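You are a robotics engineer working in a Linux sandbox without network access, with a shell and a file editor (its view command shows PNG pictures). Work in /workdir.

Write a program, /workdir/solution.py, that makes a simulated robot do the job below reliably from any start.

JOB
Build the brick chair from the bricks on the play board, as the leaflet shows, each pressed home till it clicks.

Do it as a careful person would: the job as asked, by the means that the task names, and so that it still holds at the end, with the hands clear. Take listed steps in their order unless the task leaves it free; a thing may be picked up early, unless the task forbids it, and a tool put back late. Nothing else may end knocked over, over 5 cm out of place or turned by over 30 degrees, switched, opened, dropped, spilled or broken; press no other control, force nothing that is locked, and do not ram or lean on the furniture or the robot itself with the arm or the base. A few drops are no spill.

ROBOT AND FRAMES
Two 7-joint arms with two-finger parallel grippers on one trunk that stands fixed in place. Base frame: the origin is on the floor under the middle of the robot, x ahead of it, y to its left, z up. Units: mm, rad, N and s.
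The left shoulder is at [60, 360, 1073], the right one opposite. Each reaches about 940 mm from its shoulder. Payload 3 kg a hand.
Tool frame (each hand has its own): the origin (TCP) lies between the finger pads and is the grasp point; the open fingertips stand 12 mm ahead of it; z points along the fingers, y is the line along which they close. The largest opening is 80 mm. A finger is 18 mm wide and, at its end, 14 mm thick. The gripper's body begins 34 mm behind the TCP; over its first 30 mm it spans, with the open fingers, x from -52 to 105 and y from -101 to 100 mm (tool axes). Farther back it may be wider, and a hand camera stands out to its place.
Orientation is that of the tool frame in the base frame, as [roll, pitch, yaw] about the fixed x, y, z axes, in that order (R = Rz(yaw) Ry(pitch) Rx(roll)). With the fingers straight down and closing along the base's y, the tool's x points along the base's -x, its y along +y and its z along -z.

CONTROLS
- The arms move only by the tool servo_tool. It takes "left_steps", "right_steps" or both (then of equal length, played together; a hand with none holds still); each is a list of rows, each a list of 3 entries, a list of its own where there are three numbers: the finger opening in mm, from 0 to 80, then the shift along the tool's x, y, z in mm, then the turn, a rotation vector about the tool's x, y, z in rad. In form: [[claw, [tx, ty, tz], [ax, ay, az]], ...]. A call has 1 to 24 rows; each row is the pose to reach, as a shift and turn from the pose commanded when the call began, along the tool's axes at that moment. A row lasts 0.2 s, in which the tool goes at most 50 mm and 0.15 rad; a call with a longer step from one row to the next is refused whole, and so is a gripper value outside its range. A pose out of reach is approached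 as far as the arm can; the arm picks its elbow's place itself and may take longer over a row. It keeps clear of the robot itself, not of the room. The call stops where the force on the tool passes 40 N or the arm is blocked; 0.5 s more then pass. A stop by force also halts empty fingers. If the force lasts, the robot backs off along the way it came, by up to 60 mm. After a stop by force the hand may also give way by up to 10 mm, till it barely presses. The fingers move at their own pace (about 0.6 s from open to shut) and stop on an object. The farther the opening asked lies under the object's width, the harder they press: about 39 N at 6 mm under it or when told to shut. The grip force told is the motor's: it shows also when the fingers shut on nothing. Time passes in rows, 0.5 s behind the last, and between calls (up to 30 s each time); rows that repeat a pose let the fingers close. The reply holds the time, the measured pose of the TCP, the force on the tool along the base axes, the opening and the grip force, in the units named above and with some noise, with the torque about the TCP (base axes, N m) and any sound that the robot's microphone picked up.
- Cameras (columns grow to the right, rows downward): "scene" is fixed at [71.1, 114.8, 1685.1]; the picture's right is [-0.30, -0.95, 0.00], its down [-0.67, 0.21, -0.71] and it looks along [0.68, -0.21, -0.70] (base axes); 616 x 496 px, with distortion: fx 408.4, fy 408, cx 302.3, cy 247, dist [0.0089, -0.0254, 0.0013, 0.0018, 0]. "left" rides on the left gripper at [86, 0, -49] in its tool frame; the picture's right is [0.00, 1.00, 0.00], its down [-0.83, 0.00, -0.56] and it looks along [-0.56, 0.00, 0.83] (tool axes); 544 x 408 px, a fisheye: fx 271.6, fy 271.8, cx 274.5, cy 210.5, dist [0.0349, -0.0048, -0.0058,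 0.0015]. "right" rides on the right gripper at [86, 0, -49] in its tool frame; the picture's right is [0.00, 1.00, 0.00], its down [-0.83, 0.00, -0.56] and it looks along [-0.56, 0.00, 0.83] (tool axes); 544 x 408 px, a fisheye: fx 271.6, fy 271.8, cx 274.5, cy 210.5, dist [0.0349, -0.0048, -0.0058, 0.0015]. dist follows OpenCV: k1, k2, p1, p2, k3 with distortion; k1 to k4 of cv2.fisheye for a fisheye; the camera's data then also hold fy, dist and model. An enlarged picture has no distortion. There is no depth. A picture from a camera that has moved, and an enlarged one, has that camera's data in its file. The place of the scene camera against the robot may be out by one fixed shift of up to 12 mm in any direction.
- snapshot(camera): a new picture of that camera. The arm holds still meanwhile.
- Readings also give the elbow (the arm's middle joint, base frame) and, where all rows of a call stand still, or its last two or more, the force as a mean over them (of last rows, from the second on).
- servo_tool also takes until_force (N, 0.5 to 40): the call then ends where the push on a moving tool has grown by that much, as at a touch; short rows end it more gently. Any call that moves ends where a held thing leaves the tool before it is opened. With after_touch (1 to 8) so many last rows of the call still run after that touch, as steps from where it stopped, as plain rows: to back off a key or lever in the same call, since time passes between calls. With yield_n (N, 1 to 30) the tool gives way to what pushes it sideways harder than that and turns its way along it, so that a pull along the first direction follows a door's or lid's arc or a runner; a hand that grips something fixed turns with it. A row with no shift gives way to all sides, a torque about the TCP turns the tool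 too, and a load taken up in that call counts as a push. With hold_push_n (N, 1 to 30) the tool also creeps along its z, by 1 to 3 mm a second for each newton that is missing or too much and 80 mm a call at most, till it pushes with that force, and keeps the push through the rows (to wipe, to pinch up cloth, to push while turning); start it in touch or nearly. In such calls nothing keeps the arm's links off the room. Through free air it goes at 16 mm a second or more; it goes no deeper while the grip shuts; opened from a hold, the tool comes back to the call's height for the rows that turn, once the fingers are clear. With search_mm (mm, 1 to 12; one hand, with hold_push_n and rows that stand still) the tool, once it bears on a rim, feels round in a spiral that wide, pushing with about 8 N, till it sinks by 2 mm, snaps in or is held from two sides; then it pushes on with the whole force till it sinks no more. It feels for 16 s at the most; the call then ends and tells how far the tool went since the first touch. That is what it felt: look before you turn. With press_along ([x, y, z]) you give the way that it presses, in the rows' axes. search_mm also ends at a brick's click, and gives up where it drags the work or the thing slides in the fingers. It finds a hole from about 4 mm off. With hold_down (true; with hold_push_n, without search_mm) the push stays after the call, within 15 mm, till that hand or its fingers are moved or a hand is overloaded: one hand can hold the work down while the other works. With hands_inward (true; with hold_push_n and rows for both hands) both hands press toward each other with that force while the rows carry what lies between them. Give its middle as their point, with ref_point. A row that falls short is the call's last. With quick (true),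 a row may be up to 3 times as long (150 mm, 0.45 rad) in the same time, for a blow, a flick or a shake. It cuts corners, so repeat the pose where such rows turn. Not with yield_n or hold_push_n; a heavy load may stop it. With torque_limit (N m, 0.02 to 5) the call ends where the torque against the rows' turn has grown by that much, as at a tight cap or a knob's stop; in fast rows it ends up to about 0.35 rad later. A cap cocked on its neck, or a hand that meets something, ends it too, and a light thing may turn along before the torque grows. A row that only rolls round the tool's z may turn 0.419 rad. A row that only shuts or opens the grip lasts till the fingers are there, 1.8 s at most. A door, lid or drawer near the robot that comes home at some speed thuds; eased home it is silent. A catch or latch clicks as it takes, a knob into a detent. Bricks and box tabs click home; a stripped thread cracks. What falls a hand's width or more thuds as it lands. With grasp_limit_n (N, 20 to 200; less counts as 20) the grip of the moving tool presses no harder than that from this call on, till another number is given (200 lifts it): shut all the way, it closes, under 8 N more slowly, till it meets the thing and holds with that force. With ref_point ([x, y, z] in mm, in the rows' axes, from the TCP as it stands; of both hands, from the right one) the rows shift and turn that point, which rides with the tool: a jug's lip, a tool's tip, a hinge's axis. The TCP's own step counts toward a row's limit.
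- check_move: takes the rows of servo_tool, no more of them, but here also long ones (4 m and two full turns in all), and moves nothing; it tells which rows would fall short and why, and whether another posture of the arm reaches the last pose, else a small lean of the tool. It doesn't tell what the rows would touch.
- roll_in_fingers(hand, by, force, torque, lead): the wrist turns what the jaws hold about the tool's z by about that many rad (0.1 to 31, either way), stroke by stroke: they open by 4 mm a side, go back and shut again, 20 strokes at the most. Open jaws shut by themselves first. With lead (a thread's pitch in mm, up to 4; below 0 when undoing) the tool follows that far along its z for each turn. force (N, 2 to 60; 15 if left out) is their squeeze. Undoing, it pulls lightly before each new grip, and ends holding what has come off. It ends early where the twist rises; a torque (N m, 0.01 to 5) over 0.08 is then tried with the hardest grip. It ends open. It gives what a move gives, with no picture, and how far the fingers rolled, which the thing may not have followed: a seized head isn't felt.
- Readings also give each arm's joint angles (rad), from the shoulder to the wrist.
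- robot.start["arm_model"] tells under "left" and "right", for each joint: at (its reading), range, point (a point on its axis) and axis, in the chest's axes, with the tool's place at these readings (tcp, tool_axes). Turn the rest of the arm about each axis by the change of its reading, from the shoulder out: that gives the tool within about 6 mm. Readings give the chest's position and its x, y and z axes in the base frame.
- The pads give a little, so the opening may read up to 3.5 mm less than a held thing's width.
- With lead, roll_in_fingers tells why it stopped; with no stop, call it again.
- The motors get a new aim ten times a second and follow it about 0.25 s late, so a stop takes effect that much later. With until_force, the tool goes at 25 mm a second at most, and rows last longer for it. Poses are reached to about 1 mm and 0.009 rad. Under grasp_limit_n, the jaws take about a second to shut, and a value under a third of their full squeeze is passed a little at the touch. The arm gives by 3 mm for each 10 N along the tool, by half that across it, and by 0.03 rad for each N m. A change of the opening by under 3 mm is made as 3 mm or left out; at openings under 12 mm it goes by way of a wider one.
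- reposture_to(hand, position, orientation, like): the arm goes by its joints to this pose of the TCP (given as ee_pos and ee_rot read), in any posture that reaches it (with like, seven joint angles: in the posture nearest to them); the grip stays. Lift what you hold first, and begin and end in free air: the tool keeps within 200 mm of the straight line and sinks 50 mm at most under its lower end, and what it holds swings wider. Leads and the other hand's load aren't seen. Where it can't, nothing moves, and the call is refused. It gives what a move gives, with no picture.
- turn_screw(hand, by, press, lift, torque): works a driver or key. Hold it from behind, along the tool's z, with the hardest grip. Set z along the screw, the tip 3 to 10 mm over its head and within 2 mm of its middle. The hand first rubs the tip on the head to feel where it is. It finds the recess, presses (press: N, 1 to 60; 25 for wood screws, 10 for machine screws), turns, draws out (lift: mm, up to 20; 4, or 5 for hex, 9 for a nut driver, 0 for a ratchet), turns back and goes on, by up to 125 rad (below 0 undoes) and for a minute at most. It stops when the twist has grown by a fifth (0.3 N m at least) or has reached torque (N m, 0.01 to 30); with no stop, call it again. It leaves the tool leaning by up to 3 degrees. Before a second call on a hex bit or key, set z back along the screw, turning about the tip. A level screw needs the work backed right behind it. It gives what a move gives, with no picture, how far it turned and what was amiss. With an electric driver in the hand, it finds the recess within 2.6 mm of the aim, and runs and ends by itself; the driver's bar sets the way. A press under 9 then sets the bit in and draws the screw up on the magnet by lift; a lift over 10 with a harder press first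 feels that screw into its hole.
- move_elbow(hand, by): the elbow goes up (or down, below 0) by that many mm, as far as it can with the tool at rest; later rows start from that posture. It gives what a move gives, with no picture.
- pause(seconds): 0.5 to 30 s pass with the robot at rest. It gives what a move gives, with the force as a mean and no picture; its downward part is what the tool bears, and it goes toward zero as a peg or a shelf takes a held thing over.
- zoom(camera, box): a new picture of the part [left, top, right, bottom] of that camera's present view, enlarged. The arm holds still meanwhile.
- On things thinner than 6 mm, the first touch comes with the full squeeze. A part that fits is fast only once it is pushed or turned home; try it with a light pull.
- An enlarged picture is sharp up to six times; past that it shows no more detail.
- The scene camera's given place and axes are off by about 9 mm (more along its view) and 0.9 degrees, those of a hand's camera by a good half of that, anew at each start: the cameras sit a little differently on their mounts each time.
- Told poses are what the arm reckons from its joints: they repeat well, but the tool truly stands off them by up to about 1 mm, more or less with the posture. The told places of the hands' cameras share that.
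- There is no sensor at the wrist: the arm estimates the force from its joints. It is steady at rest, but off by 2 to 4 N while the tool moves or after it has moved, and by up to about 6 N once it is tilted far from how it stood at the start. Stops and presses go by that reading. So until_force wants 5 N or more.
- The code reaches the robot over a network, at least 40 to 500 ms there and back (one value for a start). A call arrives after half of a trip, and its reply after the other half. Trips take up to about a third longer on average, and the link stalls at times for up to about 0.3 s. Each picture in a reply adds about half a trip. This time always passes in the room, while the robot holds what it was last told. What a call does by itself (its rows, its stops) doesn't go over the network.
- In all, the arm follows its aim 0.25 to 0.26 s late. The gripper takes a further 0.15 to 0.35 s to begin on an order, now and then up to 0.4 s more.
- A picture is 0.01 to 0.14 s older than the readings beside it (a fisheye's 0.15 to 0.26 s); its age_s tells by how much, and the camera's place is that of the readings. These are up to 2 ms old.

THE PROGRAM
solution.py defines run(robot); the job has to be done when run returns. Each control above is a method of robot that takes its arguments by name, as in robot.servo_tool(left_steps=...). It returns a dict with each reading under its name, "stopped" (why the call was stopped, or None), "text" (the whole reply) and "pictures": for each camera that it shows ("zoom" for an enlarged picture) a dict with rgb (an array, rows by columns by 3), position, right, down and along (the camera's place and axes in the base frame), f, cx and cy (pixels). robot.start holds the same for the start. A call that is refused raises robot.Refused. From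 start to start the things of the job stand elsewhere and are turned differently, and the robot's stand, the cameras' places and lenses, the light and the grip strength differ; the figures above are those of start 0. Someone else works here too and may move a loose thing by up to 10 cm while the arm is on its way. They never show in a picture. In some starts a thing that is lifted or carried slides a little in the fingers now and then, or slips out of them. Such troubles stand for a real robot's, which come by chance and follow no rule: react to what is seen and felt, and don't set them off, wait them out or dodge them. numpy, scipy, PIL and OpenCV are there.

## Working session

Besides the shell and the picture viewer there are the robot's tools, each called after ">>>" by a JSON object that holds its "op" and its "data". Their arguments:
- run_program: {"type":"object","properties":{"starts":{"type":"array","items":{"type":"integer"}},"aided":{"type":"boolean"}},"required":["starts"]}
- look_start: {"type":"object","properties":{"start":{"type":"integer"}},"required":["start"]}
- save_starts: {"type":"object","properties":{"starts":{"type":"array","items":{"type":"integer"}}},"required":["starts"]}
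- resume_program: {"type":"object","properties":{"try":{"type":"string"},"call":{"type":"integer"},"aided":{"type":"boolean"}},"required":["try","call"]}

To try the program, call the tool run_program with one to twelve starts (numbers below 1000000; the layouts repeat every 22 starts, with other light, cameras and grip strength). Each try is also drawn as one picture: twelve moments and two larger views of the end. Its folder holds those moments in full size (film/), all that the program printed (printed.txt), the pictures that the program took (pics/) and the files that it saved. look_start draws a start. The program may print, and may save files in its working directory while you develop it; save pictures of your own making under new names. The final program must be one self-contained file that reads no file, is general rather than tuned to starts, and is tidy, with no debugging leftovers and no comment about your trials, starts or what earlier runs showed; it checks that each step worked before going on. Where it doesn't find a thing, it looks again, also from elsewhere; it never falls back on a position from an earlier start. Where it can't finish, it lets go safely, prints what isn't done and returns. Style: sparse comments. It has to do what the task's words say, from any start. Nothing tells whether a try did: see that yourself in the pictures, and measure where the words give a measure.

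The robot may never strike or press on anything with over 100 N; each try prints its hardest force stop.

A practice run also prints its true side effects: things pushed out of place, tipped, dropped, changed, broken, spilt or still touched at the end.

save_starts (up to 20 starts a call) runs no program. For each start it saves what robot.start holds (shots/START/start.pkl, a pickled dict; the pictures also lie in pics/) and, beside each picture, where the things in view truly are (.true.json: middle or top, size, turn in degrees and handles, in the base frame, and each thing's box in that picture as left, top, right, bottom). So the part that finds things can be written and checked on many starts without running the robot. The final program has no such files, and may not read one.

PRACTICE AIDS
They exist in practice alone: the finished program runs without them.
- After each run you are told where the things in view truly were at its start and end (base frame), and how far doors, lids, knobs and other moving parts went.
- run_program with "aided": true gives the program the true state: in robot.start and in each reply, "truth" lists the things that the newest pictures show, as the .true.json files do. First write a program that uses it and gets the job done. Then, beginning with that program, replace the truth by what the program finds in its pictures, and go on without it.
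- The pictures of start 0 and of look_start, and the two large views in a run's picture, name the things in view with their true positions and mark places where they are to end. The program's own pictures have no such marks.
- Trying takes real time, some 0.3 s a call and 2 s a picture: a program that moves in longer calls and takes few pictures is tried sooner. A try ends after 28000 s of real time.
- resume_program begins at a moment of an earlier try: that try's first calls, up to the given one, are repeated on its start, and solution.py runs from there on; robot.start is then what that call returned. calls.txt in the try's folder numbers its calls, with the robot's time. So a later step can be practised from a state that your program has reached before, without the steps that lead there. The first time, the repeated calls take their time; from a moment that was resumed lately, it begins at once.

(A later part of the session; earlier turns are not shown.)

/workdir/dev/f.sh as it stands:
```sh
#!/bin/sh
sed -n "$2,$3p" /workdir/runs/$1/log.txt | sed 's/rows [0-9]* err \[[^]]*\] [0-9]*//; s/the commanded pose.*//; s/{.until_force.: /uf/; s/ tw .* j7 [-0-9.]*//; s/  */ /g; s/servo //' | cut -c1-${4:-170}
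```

```bash
cd /workdir/runs; grep -h "held thing left\|no longer" 01[45]_*/log.txt | sed 's/rows [0-9]* err \[[^]]*\] [0-9]*//; s/the commanded pose.*//;s/  */ /g' | cut -c1-170; echo; grep "^>\|^!!" 015_start7/log.txt | sed 's/  */ /g' | cut -c1-170 | sed -n '22,50p'
```

```text
 #587 r servo t777.1 [ 799.2 -176.1 847.6] F[ 0.6 0. -1. ] g17.2 stopped in row 4 (right hand): the held thing left the tool; 
!! Trying again: the yellow 2x2 brick is no longer between the fingers
 #478 l servo t627.3 [869.1 96.7 853.2] F[ 0.2 -1.1 -0.1] g0.0 stopped in row 4 (left hand): the held thing left the tool; 
!! Trying again: the yellow 2x8 brick is no longer between the fingers
 #495 l servo t647.5 [878.1 144.4 851.5] F[-1.6 -0.6 -1. ] g0.0 stopped in row 4 (left hand): the held thing left the tool; 
!! Trying again: the yellow 2x8 brick is no longer between the fingers
 #271 l servo t319.4 [844.1 171.6 846.2] F[ 0.6 -0.3 0.2] g0.0 tw -0.61 j7 -1.28 stopped in row 4 (left hand): the held thing left the tool; 
!! Trying again: the yellow 2x8 brick is no longer between the fingers
 #274 r servo t337.3 [623.7 203.1 846.6] F[1.6 0.4 0.7] g0.0 tw -0.58 j7 0.01 stopped in row 5 (right hand): the held thing left the tool; 
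!! Trying again: the yellow 2x2 brick is no longer between the fingers

> mount [built 4, cpu 42]
> press_home [built 4, cpu 43] [643.3 -25.54 814.72] y136.5 t[ 6.45 -6.09]
> finish_part [built 4, cpu 43] 
> clear_away [built 5, cpu 44] orange 2x6 plate [497.83 -66.49 789.69] y136.5 t[-18.02 -20.44]
> pick [built 5, cpu 45] G(orange 2x6 plate [497.83 -66.49 789.69] y136.5 t[-18.02 -20.44] left cost 33 open 46 direct False lean [ 15.09 -12.82] spare 198) 
!! Trying again: the orange 2x6 plate lies less handy than it seemed
> clear_away [built 5, cpu 46] orange 2x6 plate [499.2 -67.7 787.83] y136.6 t[-17.98 -20.11]
> slide [built 5, cpu 49] orange 2x6 plate [499.2 -67.7 787.83] y136.6 t[-17.98 -20.11] 
> slide [built 5, cpu 108] green base plate [634.85 -84.47 789.86] y47.1 t[ 0.4 -0.26] 
> clear_away [built 5, cpu 114] orange 2x6 plate [499.2 -67.7 787.83] y136.6 t[-17.98 -20.11]
> slide [built 5, cpu 116] orange 2x6 plate [499.2 -67.7 787.83] y136.6 t[-17.98 -20.11] 
> slide [built 5, cpu 167] green base plate [630.87 -95.1 788.77] y47.2 t[0. 0.23] 
> clear_away [built 5, cpu 172] orange 2x6 plate [499.2 -67.7 787.83] y136.6 t[-17.98 -20.11]
> slide [built 5, cpu 175] orange 2x6 plate [499.2 -67.7 787.83] y136.6 t[-17.98 -20.11] 
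> slide [built 5, cpu 228] green base plate [620.19 -85.53 789.18] y47.3 t[-0.04 0.22] 
> clear_away [built 5, cpu 233] orange 2x6 plate [499.2 -67.7 787.83] y136.6 t[-17.98 -20.11]
> slide [built 5, cpu 236] orange 2x6 plate [499.2 -67.7 787.83] y136.6 t[-17.98 -20.11] 
> slide [built 5, cpu 304] green base plate [631.57 -94.15 789.14] y49.4 t[0.02 0.23] 
> clear_away [built 5, cpu 310] orange 2x6 plate [499.2 -67.7 787.83] y136.6 t[-17.98 -20.11]
> slide [built 5, cpu 314] orange 2x6 plate [499.2 -67.7 787.83] y136.6 t[-17.98 -20.11] 
> slide [built 5, cpu 387] green base plate [622.44 -85.15 789.15] y50.0 t[-0.03 0.23] 
> clear_away [built 5, cpu 394] orange 2x6 plate [499.2 -67.7 787.83] y136.6 t[-17.98 -20.11]
> slide [built 5, cpu 397] orange 2x6 plate [499.2 -67.7 787.83] y136.6 t[-17.98 -20.11] 
> slide [built 5, cpu 462] green base plate [632.6 -95.41 788.91] y50.4 t[-0. 0.27] 
> clear_away [built 5, cpu 468] orange 2x6 plate [499.2 -67.7 787.83] y136.6 t[-17.98 -20.11]
> slide [built 5, cpu 471] orange 2x6 plate [499.2 -67.7 787.83] y136.6 t[-17.98 -20.11] 
> slide [built 5, cpu 528] green base plate [621.59 -85.94 788.69] y50.8 t[-0.01 0.25] 
> clear_away [built 5, cpu 534] orange 2x6 plate [499.2 -67.7 787.83] y136.6 t[-17.98 -20.11]
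> slide [built 5, cpu 538] orange 2x6 plate [499.2 -67.7 787.83] y136.6 t[-17.98 -20.11] 
```

```bash
cd /workdir/dev; wc -l *.py mk.sh f.sh; cat mk.sh; cat dbg.py; cat p1_geom.py
```

```text
     6 common.py
    14 d.py
    78 dbg.py
    41 e2.py
    20 e3.py
    15 e4.py
    42 e5.py
    18 e6.py
     4 ed.py
    43 lib0.py
    16 m.py
   191 p1_geom.py
   298 p2_vision.py
   173 p3_arm.py
   227 p4_scene.py
   277 p5_plan.py
   551 p6_build.py
    13 ps.py
    15 t1.py
    19 t10.py
    23 t11.py
    12 t12.py
     5 t13.py
    10 t14.py
    31 t15.py
    30 t16.py
    18 t17.py
    10 t18.py
    23 t19.py
    27 t2.py
    19 t20.py
    35 t3.py
    57 t4.py
    16 t5.py
    12 t6.py
    20 t7.py
    23 t8.py
    33 t9.py
    26 v.py
     2 mk.sh
     2 f.sh
  2495 total
#!/bin/sh
cd /workdir/dev; cat p[0-9]_*.py "$@" > ../solution.py; python3 -m pyflakes ../solution.py 2>/dev/null | head; python3 -c "compile(open('/workdir/solution.py').read(),'s','exec')"


import pickle as _pk, time as _tm, sys as _sys, traceback as _tb
np.set_printoptions(precision=2, suppress=True, linewidth=200)
_log = open('log.txt', 'w'); _views = []; _n = [0]; _truth = [None]; _t0 = _tm.process_time(); _w0 = _tm.time()
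def say(*a): _log.write(' '.join(str(x) for x in a) + '\n'); _log.flush()
_print = print
def print(*a): say('!!', *a); _print(*a)
def show(T): return f'{T[:3,3]} y{np.degrees(yaw_of(T)):.1f} t{np.degrees(T[:2,2])}'
_call0 = Arm.call
def _call(self, control, **k):
    t0 = self.aim
    if _tm.time() - _w0 > 4200 or _n[0] > 1800: raise SystemExit('guard')
    r = _call0(self, control, **k); _n[0] += 1
    if r.get('truth'): _truth[0] = r['truth']
    if control not in ('zoom', 'snapshot', 'pause', 'check_move') or control == 'check_move' and r.get(self.side + ' hand would fall short') or r.get('heard'):
        st = k.get(self.side + '_steps'); e = ''
        if st and control == 'servo_tool':
            d = t0 @ pose(st[-1][1], st[-1][2]); e = f'rows {len(st)} err {self.tool[:3,3]-d[:3,3]} {norm(turn_of(inv(d)@self.tool))*1000:.0f}'
            if len(st) > 5: e += f' tw {self.twist(self.tool)[1]:.2f} j7 {r[self.side + "_joint angles"][6]:.2f}'
            if _goal[0] is not None and _b[0].held: e += f' REL {(apply(self.tool, _b[0].held.T[:3,3]) - apply(_goal[0], _b[0].held.T[:3,3])) @ flat((0,0,0), yaw_of(_goal[0]))[:3,:3]} rot {np.round(1000*turn_of(inv(_goal[0])@self.tool))}'
        say(f"    #{_n[0]} {self.side[0]} {control[:5]} t{r.get('clock')} {self.tool[:3,3]} F{self.force} g{self.gap} {e}", {a: b for a, b in k.items() if 'steps' not in a} or '', r.get('heard') or '', (r['stopped'] or '')[:150], r['text'][:250] if control == 'check_move' else '', *[l[:200] for l in r['text'].split('\n') if 'short' in l or 'since' in l or 'reach' in l] if control != 'check_move' else '')
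    return r
Arm.call = _call
_view0 = Arm.view
def _view(self, points=None, margin=6.0):
    v = _view0(self, points, margin); v.n = _n[0]
    _views.append(dict(n=_n[0], side=self.side, jpg=cv2.imencode('.jpg', (v.rgb / self.gains + .5).astype('uint8'), [1, 97, cv2.IMWRITE_JPEG_SAMPLING_FACTOR, cv2.IMWRITE_JPEG_SAMPLING_FACTOR_444])[1], focal=v.focal, centre=v.centre, dist=v.dist, camera=v.camera, tool=v.tool, gap=v.gap, gains=self.gains, truth=_truth[0], state=_state()))
    return v
Arm.view = _view
_b = [None]; _goal = [None]
def _state():
    b = _b[0]
    if b is None or b.scene is None: return None
    s = b.scene
    return dict(base=s.base.T, board=s.board, half=s.half, built=s.built, loose=[(KINDS.index(p.kind), p.T) for p in s.loose], held=b.held and (KINDS.index(b.held.kind), b.held.T), clutter=s.clutter)
_fb = fit_body
def fit_body(view, parts, poses, window, *a, **k):
    T, s = _fb(view, parts, poses, window, *a, **k)
    say(f'   fit #{getattr(view,"n",0)} {_sys._getframe(1).f_code.co_name} {parts[0][0].name}+{len(parts)-1} w{window:.0f} s={s:.2f} {show(T)} d{T[:3,3]-poses[0][:3,3]}')
    return T, s
def _fmt(x):
    if isinstance(x, Grasp): return f'G({x.piece.kind.name} {show(x.piece.T)} {x.arm.side} cost {x.cost:.0f} open {x.opening:.0f} direct {x.direct} lean {np.degrees(lean_of(x.tool))[:2]} spare {x.arm.reach(x.tool):.0f})'
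    if isinstance(x, Piece): return f'{x.kind.name} {show(x.T)}'
    if isinstance(x, np.ndarray): return show(x) if x.shape == (4, 4) else str(x) if x.size < 5 else ''
    return str(x) if isinstance(x, (int, float, str)) else ''
def _wrap(name):
    f = getattr(Builder, name)
    def g(self, *a, **k):
        say(f'> {name} [built {self.scene and self.scene.built}, cpu {_tm.process_time()-_t0:.0f}]', *[_fmt(x) for x in a]); return f(self, *a, **k)
    setattr(Builder, name, g)
for _name in ('survey', 'search', 'pick', 'lay_down', 'mount', 'press_home', 'find_chair', 'slide', 'clear_away', 'lift_off', 'tap', 'finish_part', 'turn_over'):
    if hasattr(Builder, _name): _wrap(_name)
_ph = Builder.press_home
def _press(self, goal):
    _goal[0] = goal; n = _n[0]
    try: ok = _ph(self, goal); say('PRESS', self.scene.built, round(ok, 1), _n[0] - n); return ok
    finally: _goal[0] = None
Builder.press_home = _press
_ta = Builder.take_aim
def _aim(self, slot):
    g = _ta(self, slot); g0 = self.scene.base.T @ slot @ inv(self.held.T); say('   AIM', (inv(g0) @ g)[:3,3], f'{1000*turn_of(inv(g0)@g)[2]:.0f}'); return g
Builder.take_aim = _aim
_as = Builder.astray
def _astray(self, view, index): d = _as(self, view, index); say('ASTRAY', index, d and round(d, 1)); return d
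Builder.astray = _astray
import signal as _sg
def _alarm(*a): raise SystemExit('guard')
try: _sg.signal(_sg.SIGALRM, _alarm); _sg.alarm(4500)
except Exception as _e: say('no alarm', _e)
_bi = Builder.__init__
def _init(self, robot): _bi(self, robot); _b[0] = self
Builder.__init__ = _init
_run0 = globals().get('run')
def run(robot):
    try: _run0(robot) if _run0 else Builder(robot).build()
    except BaseException: say(_tb.format_exc()); raise
    finally: say('END built', _b[0].scene and _b[0].scene.built, 'cpu', round(_tm.process_time() - _t0), 'wall', round(_tm.time() - _w0)); _pk.dump(dict(views=_views, state=_state()), open('dump.pkl', 'wb'))
"""Builds the brick chair of the leaflet, guided by the two hand cameras."""
import itertools
from collections import Counter, namedtuple
from contextlib import suppress
from copy import copy
from dataclasses import dataclass
from functools import lru_cache

import cv2
import numpy as np
from scipy import ndimage
from scipy.spatial import cKDTree
from scipy.spatial.transform import Rotation

PITCH, BRICK, PLATE, PLAY = 16.0, 19.2, 6.4, 0.22
STUD_R, HOLE_R, STUD_H = 4.65, 2.93, 4.4
UP = np.array([0.0, 0.0, 1.0])

Kind = namedtuple("Kind", "name colour nx ny height")
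BASE = Kind("green base plate", "green", 8, 6, PLATE)
LEG = Kind("brown 2x2 brick", "brown", 2, 2, BRICK)
BEAM = Kind("yellow 2x8 brick", "yellow", 8, 2, BRICK)
SLAT = Kind("red 2x6 plate", "red", 6, 2, PLATE)
POST = Kind("yellow 2x2 brick", "yellow", 2, 2, BRICK)
RAIL = Kind("orange 2x6 plate", "orange", 6, 2, PLATE)
CREST = Kind("orange 2x6 brick", "orange", 6, 2, BRICK)
KINDS = (BASE, BEAM, POST, CREST, RAIL, SLAT, LEG)

# The leaflet's order: kind, its middle in studs (x towards the chair's front), its layer in plates, quarter turns.
LEAFLET = [(LEG, -3, -2, 1, 0), (LEG, -3, 2, 1, 0), (LEG, 3, -2, 1, 0), (LEG, 3, 2, 1, 0),
           (BEAM, 0, -2, 4, 0), (BEAM, 0, 2, 4, 0), (SLAT, 0, 0, 7, 1), (SLAT, 3, 0, 7, 1),
           (POST, -3, -2, 7, 0), (POST, -3, 2, 7, 0), (RAIL, -3, 0, 10, 1),
           (POST, -3, -2, 11, 0), (POST, -3, 2, 11, 0), (CREST, -3, 0, 14, 1)]
LEGS = 4


class Trouble(Exception):
    """A step did not go as planned."""


# ---------------------------------------------------------------- geometry

def pose(position=(0, 0, 0), turn=(0, 0, 0)):
    T = np.eye(4)
    T[:3, :3] = Rotation.from_rotvec(turn).as_matrix()
    T[:3, 3] = position
    return T


def flat(position, yaw):
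    return pose(position, (0, 0, yaw))


def inv(T):
    out = np.eye(4)
    out[:3, :3] = T[:3, :3].T
    out[:3, 3] = -T[:3, :3].T @ T[:3, 3]
    return out


def apply(T, points):
    return np.asarray(points, float) @ T[:3, :3].T + T[:3, 3]


def turn_of(T):
    return Rotation.from_matrix(T[:3, :3]).as_rotvec()


def yaw_of(T):
    return np.arctan2(T[1, 0], T[0, 0])


def tilt_of(T):
    return np.arccos(np.clip(T[2, 2], -1, 1))


def shifted(T, by):
    return pose(by) @ T


def norm(v):
    return np.linalg.norm(v, axis=-1)


def unit(v):
    return v / np.maximum(norm(v), 1e-9)[..., None]


def wrap(angle, period=2 * np.pi):
    return (angle + period / 2) % period - period / 2


def half_size(kind):
    return np.array([kind.nx * PITCH / 2 - PLAY, kind.ny * PITCH / 2 - PLAY, kind.height / 2])


def middle(kind, T):
    return apply(T, (0, 0, kind.height / 2))


@lru_cache(None)
def studs(kind):
    return np.array([((i - (kind.nx - 1) / 2) * PITCH, (j - (kind.ny - 1) / 2) * PITCH)
                     for i in range(kind.nx) for j in range(kind.ny)])


def bounds(kind, with_studs=True):
    x, y, _ = half_size(kind)
    return np.array([[-x, -y, 0], [x, y, kind.height + STUD_H * with_studs]])


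def corners(box):
    return np.array(list(itertools.product(*np.transpose(box))))


def segment(a, b, step):
    a, b = np.array(a, float), np.array(b, float)
    n = max(2, int(round(norm(b - a) / step)))
    return a + np.outer((np.arange(n) + 0.5) / n, b - a), np.tile(unit(b - a), (n, 1))


def circle(centre, radius, n):
    a = (np.arange(n) + 0.5) * 2 * np.pi / n
    c, s = np.cos(a), np.sin(a)
    return centre + radius * np.c_[c, s, 0 * a], np.c_[-s, c, 0 * a]


def crosses_box(points, eye, box):
    ray = eye - points
    ray[np.abs(ray) < 1e-9] = 1e-9
    a, b = (box[0] - points) / ray, (box[1] - points) / ray
    enter, leave = np.minimum(a, b).max(1), np.maximum(a, b).min(1)
    return (leave > np.maximum(enter, 0)) & (enter < 1)


def crosses_piece(points, eye, kind, margin):
    """Whether the sight lines from points to eye (all in the piece's frame) pass through the piece."""
    hit = crosses_box(points, eye, bounds(kind, False) + [[-margin], [margin]])
    k = np.flatnonzero(crosses_box(points, eye, bounds(kind) + [[-margin], [margin]]) & ~hit)
    points, ray = points[k], eye - points[k]
    rise = np.where(np.abs(ray[:, 2]) < 1e-6, 1e-6, ray[:, 2])
    ends = (np.array([[kind.height], [kind.height + STUD_H + margin]]) - points[:, 2]) / rise
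    t0, t1 = np.clip(np.sort(ends, axis=0), 0, 1)[..., None]
    to_stud, across = studs(kind) - points[:, None, :2], ray[:, None, :2]
    t = np.clip((to_stud * across).sum(-1) / np.maximum((across ** 2).sum(-1), 1e-9), t0, t1)
    hit[k] = (norm(to_stud - t[..., None] * across) < STUD_R + margin).any(1)
    return hit


def box_distance(points, box):
    """Distance from points to a box, below zero inside it."""
    out = np.maximum(box[0] - points, points - box[1])
    return norm(np.maximum(out, 0)) + np.minimum(out.max(-1), 0)


def surface(box, step):
    """Points all over the faces of a box."""
    axes = [np.linspace(a, b, int((b - a) / step) + 2) for a, b in np.transpose(box)]
    points = np.stack(np.meshgrid(*axes), -1).reshape(-1, 3)
    return points[((points == box[0]) | (points == box[1])).any(1)]


@lru_cache(None)
def skin(kind):
    return surface(bounds(kind), 6)


def skins(pieces):
    return np.vstack([apply(T, skin(kind)) for kind, T in pieces] + [np.zeros((0, 3))])


def overlap(a, b):
    """Whether two pieces, each given as (kind, pose), would take up the same space."""
    return any(box_distance(apply(inv(T) @ P, np.insert(studs(other), 2, other.height / 2 + 2, axis=1)), bounds(kind)).min() < 0
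               for (kind, T), (other, P) in ((a, b), (b, a)))


def alone(kind):
    return [(kind, np.eye(4))]


def placed(parts, T):
    return [(kind, T @ slot) for kind, slot in parts]


def symmetries(kind):
    return [flat((0, 0, 0), k * np.pi / 2) for k in range(0, 4, 1 if kind.nx == kind.ny else 2)]


CHAIR = [(BASE, np.eye(4))] + [(kind, flat((x * PITCH, y * PITCH, layer * PLATE), quarter * np.pi / 2))
                               for kind, x, y, layer, quarter in LEAFLET]
```

```bash
cd /workdir/dev; cat p6_build.py | head -420
```

```text
# ---------------------------------------------------------------- building

# Rounded edges make a held piece look farther from the camera than it is.
HELD_BIAS = -0.5
# Offsets along the tool's x and y at which a piece is tried on the studs.
TRIES = ((0, 0), (-0.6, 0), (0.6, 0), (-0.3, 0.6), (0.3, -0.6), (-0.3, -0.6), (0.3, 0.6), (-1.2, 0), (1.2, 0))


class Builder:
    def __init__(self, robot):
        self.arms = [Arm(robot, side) for side in ("left", "right")]
        self.arm, self.scene = self.arms[0], None
        self.held, self.to_press, self.keep_out = None, False, ()
        self.unsure_at = None
        self.rng = np.random.default_rng(0)

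    # ---- moving about

    def travel(self, goal):
        arm = self.arm
        arm.aim = arm.tool
        stopped = arm.play(route(self.scene, arm, goal, self.held) + [goal])
        self.check_hold()
        if stopped:
            arm.shunned.append(goal)
            raise Trouble(f"the {arm.side} hand was stopped on its way: {stopped}")

    def rise(self, height=HOVER):
        self.arm.move(raised(self.arm.tool, height), step=15)

    def rise_clear(self):
        """Lifts the fingers, and what they hold, above the chair."""
        top = skins(self.scene.pieces())[:, 2].max()
        self.rise(max(top + 45 - self.arm.tool[2, 3], 0))

    def park(self):
        arm = self.arm
        try:
            self.travel(arm.parking)
        except Trouble:
            self.rise(max(arm.shoulder[2] - arm.tool[2, 3], 0))
            arm.reposture(arm.parking)

    def use(self, arm):
        if arm is not self.arm:
            self.park()
            self.arm = arm

    def check_hold(self):
        if self.held and self.arm.gap < WIDTH - 8:
            name, self.held, self.unsure_at = self.held.kind.name, None, self.arm.tool[:3, 3]
            raise Trouble(f"the {name} is no longer between the fingers")

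    # ---- looking

    def survey(self):
        """Finds the base plate, the board and whatever stands around it."""
        for arm in self.arms:
            arm.calibrate()
            arm.move(raised(arm.tool, max(arm.shoulder[2] + 80 - arm.tool[2, 3], 0)), arm.parking)
        base, stations = None, []
        for spots in (((370, 190), (620, 190)), ((500, 400), (560, -60)), ((660, 300), (300, 380))):
            for arm in self.arms:
                for ahead, inward in spots:
                    station = downward(arm.shoulder + [ahead, -arm.sign * inward, 65], 0)
                    arm.move(station)
                    if not arm.calibrated:
                        arm.calibrate()
                    views = []
                    for step in ((-40, 0, 0), (0, 40 * arm.sign, 0), (0, 0, 0)):
                        arm.move(shifted(station, step))
                        views.insert(0, arm.view())
                    stations.append((arm, views))
                    for guess in base_guesses(views[0]):
                        if base is None:
                            base = confirm_base(arm.view(apply(guess, corners(bounds(BASE))), 20), guess)
                arm.move(arm.parking)
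            if base is not None:
                break
        else:
            raise Trouble("the green base plate is nowhere to be seen")
        showing = [(arm, views[0]) for arm, views in stations if views[0].clear(skins([(BASE, base)])).mean() > 0.7]
        for arm in self.arms:
            whites = [white_near(view, base) for a, view in showing if a is arm]
            arm.gains = 1 / np.median([w / w.mean() for w in whites] or [np.ones(3)], axis=0)
        self.scene = Scene(base, *board_outline([view for _, view in showing], base))
        points = []
        for _, views in stations:
            height = views[0].eye[2]
            points.append(stereo_points(views, height - 1 / np.linspace(1 / (height - base[2, 3] + 40), 1 / 100, 70)))
        self.scene.set_clutter(np.vstack(points))

    def look_at(self, point, height, spin=0.0):
        """Brings a camera over a point of the table; tells whether that worked."""
        arm = self.arm if self.held else min(self.arms, key=lambda a: norm(point - a.shoulder) - 90 * (a is self.arm))
        out = (point - arm.shoulder) * [1, 1, 0]
        space = Space(self.scene, self.scene.pieces())
        for back in range(50, 350, 40):
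            place = np.r_[point[:2], self.scene.board[2, 3] + height] - back * unit(out)
            tool = downward(place, np.arctan2(out[1], out[0]) + spin)
            if arm.prospect(tool) > 25 and space.room(arm, tool, 80, self.held) > 20:
                self.use(arm)
                arm.opening = arm.opening if self.held else 80
                self.travel(tool)
                return True
        return False

    def search(self):
        """Looks over the table, from one place after another, till the chair and every piece are accounted for."""
        scene, chair_seen = self.scene, False
        places = [(apply(scene.board, (*(scene.half * xy), 0)), height, margin) for xy, height, margin in (
            [((x, 0), 250, 70) for x in (-0.55, 0.55)] +
            [((x, y), 190, 150) for x, y in ((0.8, 0.7), (0.8, -0.8), (0, -0.9), (-0.8, -0.8), (-0.8, 0.7), (0, 0.7))])]
        if self.unsure_at is not None:
            places.insert(0, (self.unsure_at, 200, 110))
        self.rise_clear()
        for point, height, margin in places:
            if not self.look_at(point, height + self.rng.uniform(0, 30), self.rng.uniform(-0.4, 0.4)):
                continue
            view = self.arm.view()
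            if not chair_seen and view.clear(skins([(BASE, scene.base.T)])).mean() > 0.6:
                chair_seen = self.locate(scene.base) or self.find_chair(view)
            for piece in list(scene.loose):
                others = scene.pieces(piece) + self.in_hand(view)
                share = colour_share(view, alone(piece.kind), piece.T, scene.white(view), others)
                if share is not None and share < 0.25:
                    scene.loose.remove(piece)
            for colour in ("yellow", "orange", "red", "brown") * (not self.held):
                self.add_pieces(view, colour, margin)
            if chair_seen and (self.held or not scene.missing()):
                break
        if not chair_seen:
            self.unsure_at = scene.base.T[:3, 3]
            raise Trouble("the chair is not to be seen")
        self.unsure_at = None

    def add_pieces(self, view, colour, margin):
        scene, tried = self.scene, []
        while len(tried) < 8 and any(kind.colour == colour for kind in scene.missing()):
            fresh = [p for p in scene.sightings(view, colour, margin) if all(norm(p.mean(0) - t) > 12 for t in tried)]
            if not fresh:
                break
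            tried.append(fresh[0].mean(0))
            piece = scene.identify(self.arm.view(fresh[0], 30), colour, fresh[0])
            if piece:
                scene.add(piece)

    def find_chair(self, view):
        """Seeks the base plate, with all that is on it, wherever the whole picture shows green."""
        scene = self.scene
        cells = grid(raised(scene.board, PLATE), scene.half + 70)
        rgb, seen = look_down(view, cells)
        green = ndimage.binary_closing(seen & has_colour(rgb, "green"), np.ones((25, 25)))
        for patch in patches(green, 4, 150)[:2]:
            centre = np.r_[cells[patch].mean(0)[:2], scene.board[2, 3]]
            close = self.arm.view(apply(flat(centre, 0), [(-90, -90, 0), (90, 90, 0), (-90, 90, 90), (90, -90, 90)]))
            poses = [flat(centre, yaw_of(scene.base.T) + a) for a in np.arange(0, 2 * np.pi, 0.025)]
            T, score = fit_body(close, scene.parts(scene.base), poses, 55, self.in_hand(close))
            if score > 0.44 and (colour_share(close, scene.parts(scene.base), T) or 0) > 0.5:
                scene.base.T = T
                return True
        return False

    def in_hand(self, view):
        return [(self.held.kind, view.tool @ self.held.T)] if self.held else []

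    def locate(self, piece):
        """Measures anew where a loose piece or the chair stands; returns the picture if it was still there."""
        scene, parts = self.scene, self.scene.parts(piece)
        self.arm.call("pause", seconds=0.5)
        view = self.arm.view(skins(placed(parts, piece.T)), 14)
        others = scene.pieces(piece) + self.in_hand(view)
        for window, spins in ((10, [0]), (24, np.arange(-0.3, 0.31, 0.03))):
            T, score = fit_body(view, parts, [piece.T @ flat((0, 0, 0), a) for a in sorted(spins, key=abs)], window, others)
            share = colour_share(view, parts, T, others=others)
            if score > (0.44 if piece is scene.base else 0.6) and (share is None or share > 0.4):
                piece.T = T
                return view
        self.unsure_at = piece.T[:3, 3]
        if piece is not scene.base:
            scene.loose.remove(piece)

    def measure_held(self):
        """Measures how the piece sits between the fingers."""
        arm, held = self.arm, self.held
        arm.call("pause", seconds=0.5)
        self.check_hold()
        view = arm.view(skins([(held.kind, arm.tool @ held.T)]), 12)
        for window, swings in ((4, [0]), (20, np.arange(-0.6, 0.61, 0.03))):
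            poses = [view.tool @ pose(turn=(0, a, 0)) @ held.T for a in sorted(swings, key=abs)]
            T, score = fit_body(view, alone(held.kind), poses, window, doubt=(9, 9, 9, 0.01, 0.2, 0.01))
            if score > 0.58:
                held.T = inv(view.tool) @ T
                return True
        return False

    def take_aim(self, slot):
        """The tool's pose that seats the held piece, from a close look at the studs that are to take it."""
        scene, held = self.scene, self.held
        box = bounds(held.kind, False) * [1, 1, 0] + [[-24, -24, -5.5], [24, 24, STUD_H + 1]]
        view = self.arm.view(apply(scene.base.T @ slot, corners(box)), 0)
        others = scene.pieces(scene.base) + self.in_hand(view)
        points, tangents = visible_edges(view, scene.parts(scene.base), scene.base.T, others)
        near = box_distance(apply(inv(slot), points), box) < 0
        prior = (scene.base.T, (0.6, 0.6, 0.1, 0.001, 0.001, 0.004))
        T, score = fit_edges([(view, points[near], tangents[near])], scene.base.T, 0.8, prior)
        return aside((T if score > 0.45 else scene.base.T) @ slot @ inv(held.T), (HELD_BIAS, 0))

    def astray(self, view, index):
        """How far a part of the chair is seen to be off its place, in mm."""
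        kind, expected = placed(CHAIR, self.scene.base.T)[index]
        others = self.scene.pieces()
        T, score = fit_body(view, alone(kind), [expected], 4, others[:index] + others[index + 1:])
        box = corners(bounds(kind))
        return norm(apply(T, box) - apply(expected, box)).max() if score > 0.55 else None

    # ---- handling

    def approach(self, grasp, plan):
        """Brings the fingers just over a piece; plan(arms) gives a fresh grasp once it has been seen from close by."""
        arm, piece = grasp.arm, grasp.piece
        self.use(arm)
        for _ in range(3):
            hover = raised(grasp.tool, HOVER)
            arm.opening = max(grasp.opening, 50)
            self.travel(hover)
            if not self.locate(piece):
                raise Trouble(f"the {piece.kind.name} is not where it was seen")
            grasp = plan([arm])
            if grasp is None:
                raise Trouble(f"the {piece.kind.name} lies less handy than it seemed")
            if norm(raised(grasp.tool, HOVER)[:3, 3] - hover[:3, 3]) < 25:
                break
        arm.opening = grasp.opening
        self.travel(raised(grasp.tool, 30))
        arm.settle(raised(grasp.tool, 30), within=1.0, tries=1)
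        return grasp

    def pick(self, grasp, plan, keep_out=()):
        grasp = self.approach(grasp, plan)
        arm, piece = grasp.arm, grasp.piece
        arm.move(raised(arm.aim, -30), step=5, until_force=9)
        if norm(arm.tool[:3, 3] - grasp.tool[:3, 3]) < 3.5:
            arm.open_to(0)
        if not arm.opening == 0 or abs(arm.gap - WIDTH) > 4:
            arm.shunned.append(grasp.tool)
            self.let_go(grasp.opening)
            self.unsure_at = piece.T[:3, 3]
            raise Trouble(f"the fingers did not get round the {piece.kind.name}")
        self.scene.loose.remove(piece)
        self.held, self.keep_out = Piece(piece.kind, between_pads(inv(arm.tool) @ piece.T)), keep_out
        self.to_press = grasp.direct
        if not self.scene.in_place(piece) or self.lift_off():
            self.rise(40)
            self.to_press &= self.measure_held()

    def let_go(self, opening):
        self.arm.open_to(opening)
        self.held = None
        self.rise()

    def lay_down(self):
        arm, scene, held = self.arm, self.scene, self.held
        for slant in (np.pi, 0.45, 0.15):
            spot = free_spot(scene, arm, self.arms, Piece(held.kind, between_pads(held.T, slant)), self.keep_out)
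            if spot is not None:
                break
        else:
            self.keep_out, self.unsure_at = (), scene.base.T[:3, 3]
            raise Trouble("there is no free spot for the " + held.kind.name)

        def over_spot(height):
            tool = spot @ inv(between_pads(held.T, slant))
            return raised(tool, spot[2, 3] + height - skins([(held.kind, tool @ held.T)])[:, 2].min())

        self.travel(over_spot(35))
        self.measure_held()
        arm.move(over_spot(15), step=10)
        self.check_hold()
        arm.move(over_spot(-1.5), step=3, until_force=6)
        self.check_hold()
        piece = Piece(held.kind, spot, laid=True)
        scene.loose.append(piece)
        self.let_go(arm.gap + 10)
        self.locate(piece)

    def mount(self):
        """Presses the held piece on as the chair's next part."""
        arm, scene, held = self.arm, self.scene, self.held
        slot, height = None, 28
        for _ in range(8):
            ways = [way for _, way in seatings(scene, arm, held, Space(scene, scene.pieces()), scene.built)]
            if not ways or not firm(held) or not workable(scene, self.arms, scene.base.T, -4):
                break
            slot = ways[0] if slot is None else min(ways, key=lambda way: norm(way - slot).sum())
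            self.travel(raised(scene.base.T @ slot @ inv(held.T), height))
            if not self.measure_held():
                break
            if not self.locate(scene.base):
                raise Trouble("the chair is not where it was seen")
            if norm((arm.tool @ held.T - raised(scene.base.T @ slot, height))[:3, 3]) > 8 or not firm(held):
                continue
            clicks, goal = arm.clicks, self.take_aim(slot)
            left = self.press_home(goal)
            if arm.clicks > clicks or left < 2:
                scene.base.T = shifted(scene.base.T, ((arm.tool - goal) @ held.T)[:3, 3] * [1, 1, 0])
                return self.finish_part(arm.clicks > clicks and left < 1.5)
            if not self.lift_off():
                return
            height = 16
        self.to_press = False

    def lift_off(self):
        """Lifts the held piece off the studs. Where it has caught and the chair comes along, finishes the part instead."""
        arm, scene = self.arm, self.scene
        start, standing, height = arm.tool, scene.base.T, scene.next_part()[1][2, 3]
        arm.move(raised(start, 12), step=2)
        self.measure_held()
        if self.locate(scene.base) and scene.next_part()[1][2, 3] < height + 4:
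            return True
        scene.base.T = standing
        if not arm.move(raised(start, -8), step=2, until_force=10):
            raise Trouble("the chair is not where it was seen")
        self.unsure_at = None
        self.finish_part(False)
        return False

    def bear_down(self, done):
        """Presses ever harder, till done() or till the force is more than a brick takes."""
        arm = self.arm
        idle = min(arm.force[2], 3)
        for _ in range(9):
            if done() or arm.force[2] - idle > 27.5 or arm.move(raised(arm.aim, -2.7)):
                break

    def press_home(self, goal):
        """Sets the held piece on the studs and presses it home; returns how many mm it is left above its place."""
        arm, point, clicks = self.arm, self.held.T[:3, 3], self.arm.clicks

        def offset():
            self.check_hold()
            return apply(arm.tool, point) - apply(goal, point)

        def home():
            return arm.clicks > clicks and offset()[2] < 1.5

        on_studs = STUD_H - 0.1
        arm.move(raised(goal, 6.5), step=6, until_force=10)
        for k, xy in enumerate(TRIES):
            if k:
                arm.move(raised(arm.aim, 4.5))
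            arm.settle(raised(aside(goal, xy), 6.5), point, tries=2)
            arm.move(raised(arm.aim, 2 - offset()[2]))
            if offset()[2] > STUD_H + 2:
                return offset()[2]
            if offset()[2] < on_studs - 0.45:
                self.bear_down(home)
                break
            on_studs = max(on_studs, offset()[2])
        if arm.clicks == clicks and offset()[2] > 2:
            arm.move(raised(arm.tool, -0.5))
            arm.play([arm.aim] * 2, hold_push_n=26, search_mm=3)
            if not home() and offset()[2] < on_studs - 0.45:
                arm.move(shifted(goal, offset() - UP))
                self.bear_down(home)
        return offset()[2]

    def tap(self, point):
        """Presses on a point of the chair with the shut fingertips; tells whether something clicked."""
        arm, scene, clicks = self.arm, self.scene, self.arm.clicks
        hold = fingertip_hold(scene, [arm], scene.base, [point])
        if hold:
            arm.opening = 0
            self.travel(raised(hold.tool, 20))
            arm.move(raised(hold.tool, -3), step=2, until_force=6)
            self.bear_down(lambda: arm.clicks > clicks)
            self.rise()
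            arm.open_to(60)
        return arm.clicks > clicks

    def finish_part(self, clicked):
        """Lets go of a part that sits on its studs, and sees to it that it is home."""
        arm, scene, index = self.arm, self.scene, self.scene.built
        kind, slot = CHAIR[index]
        arm.move(arm.tool)
        scene.built += 1
        self.let_go(WIDTH + 4)
        for point in [*apply(slot, top_points(kind)), None]:
            view = self.locate(scene.base)
            off = self.astray(view, index) if view else None
            if clicked and (off or 0) < 2.5 or point is None and (off or 9) < 1.5:
                return
            if not view or (off or 0) > 7 or point is None:
                break
            clicked = self.tap(point)
        scene.built, self.unsure_at = index, scene.base.T[:3, 3]
        raise Trouble(f"the {kind.name} is not home")

    def slide(self, piece, good, fixed=()):
        """Draws a piece or the chair along under the fingertips, to the handiest pose that good(pose, removed) accepts.

        Clears the way first where that is needed; tells whether there was anything to do.
        """
        scene = self.scene
        points = drawing_points(scene, piece)
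        for shift, swept, blockers in slides(scene, piece, fixed) if fingertip_hold(scene, self.arms, piece, points) else ():
            def plan(arms):
                return fingertip_hold(scene, arms, piece, points, shift)

            if not good(swept[-1][1], blockers) or not plan(self.arms):
                continue
            if blockers:
                self.clear_away(blockers[0], swept, [*fixed, piece])
                return True
            grasp = self.approach(plan(self.arms), plan)
            arm = grasp.arm
            arm.move(raised(arm.aim, -22), step=8)
            arm.move(raised(arm.aim, -16), step=2, until_force=6)
```

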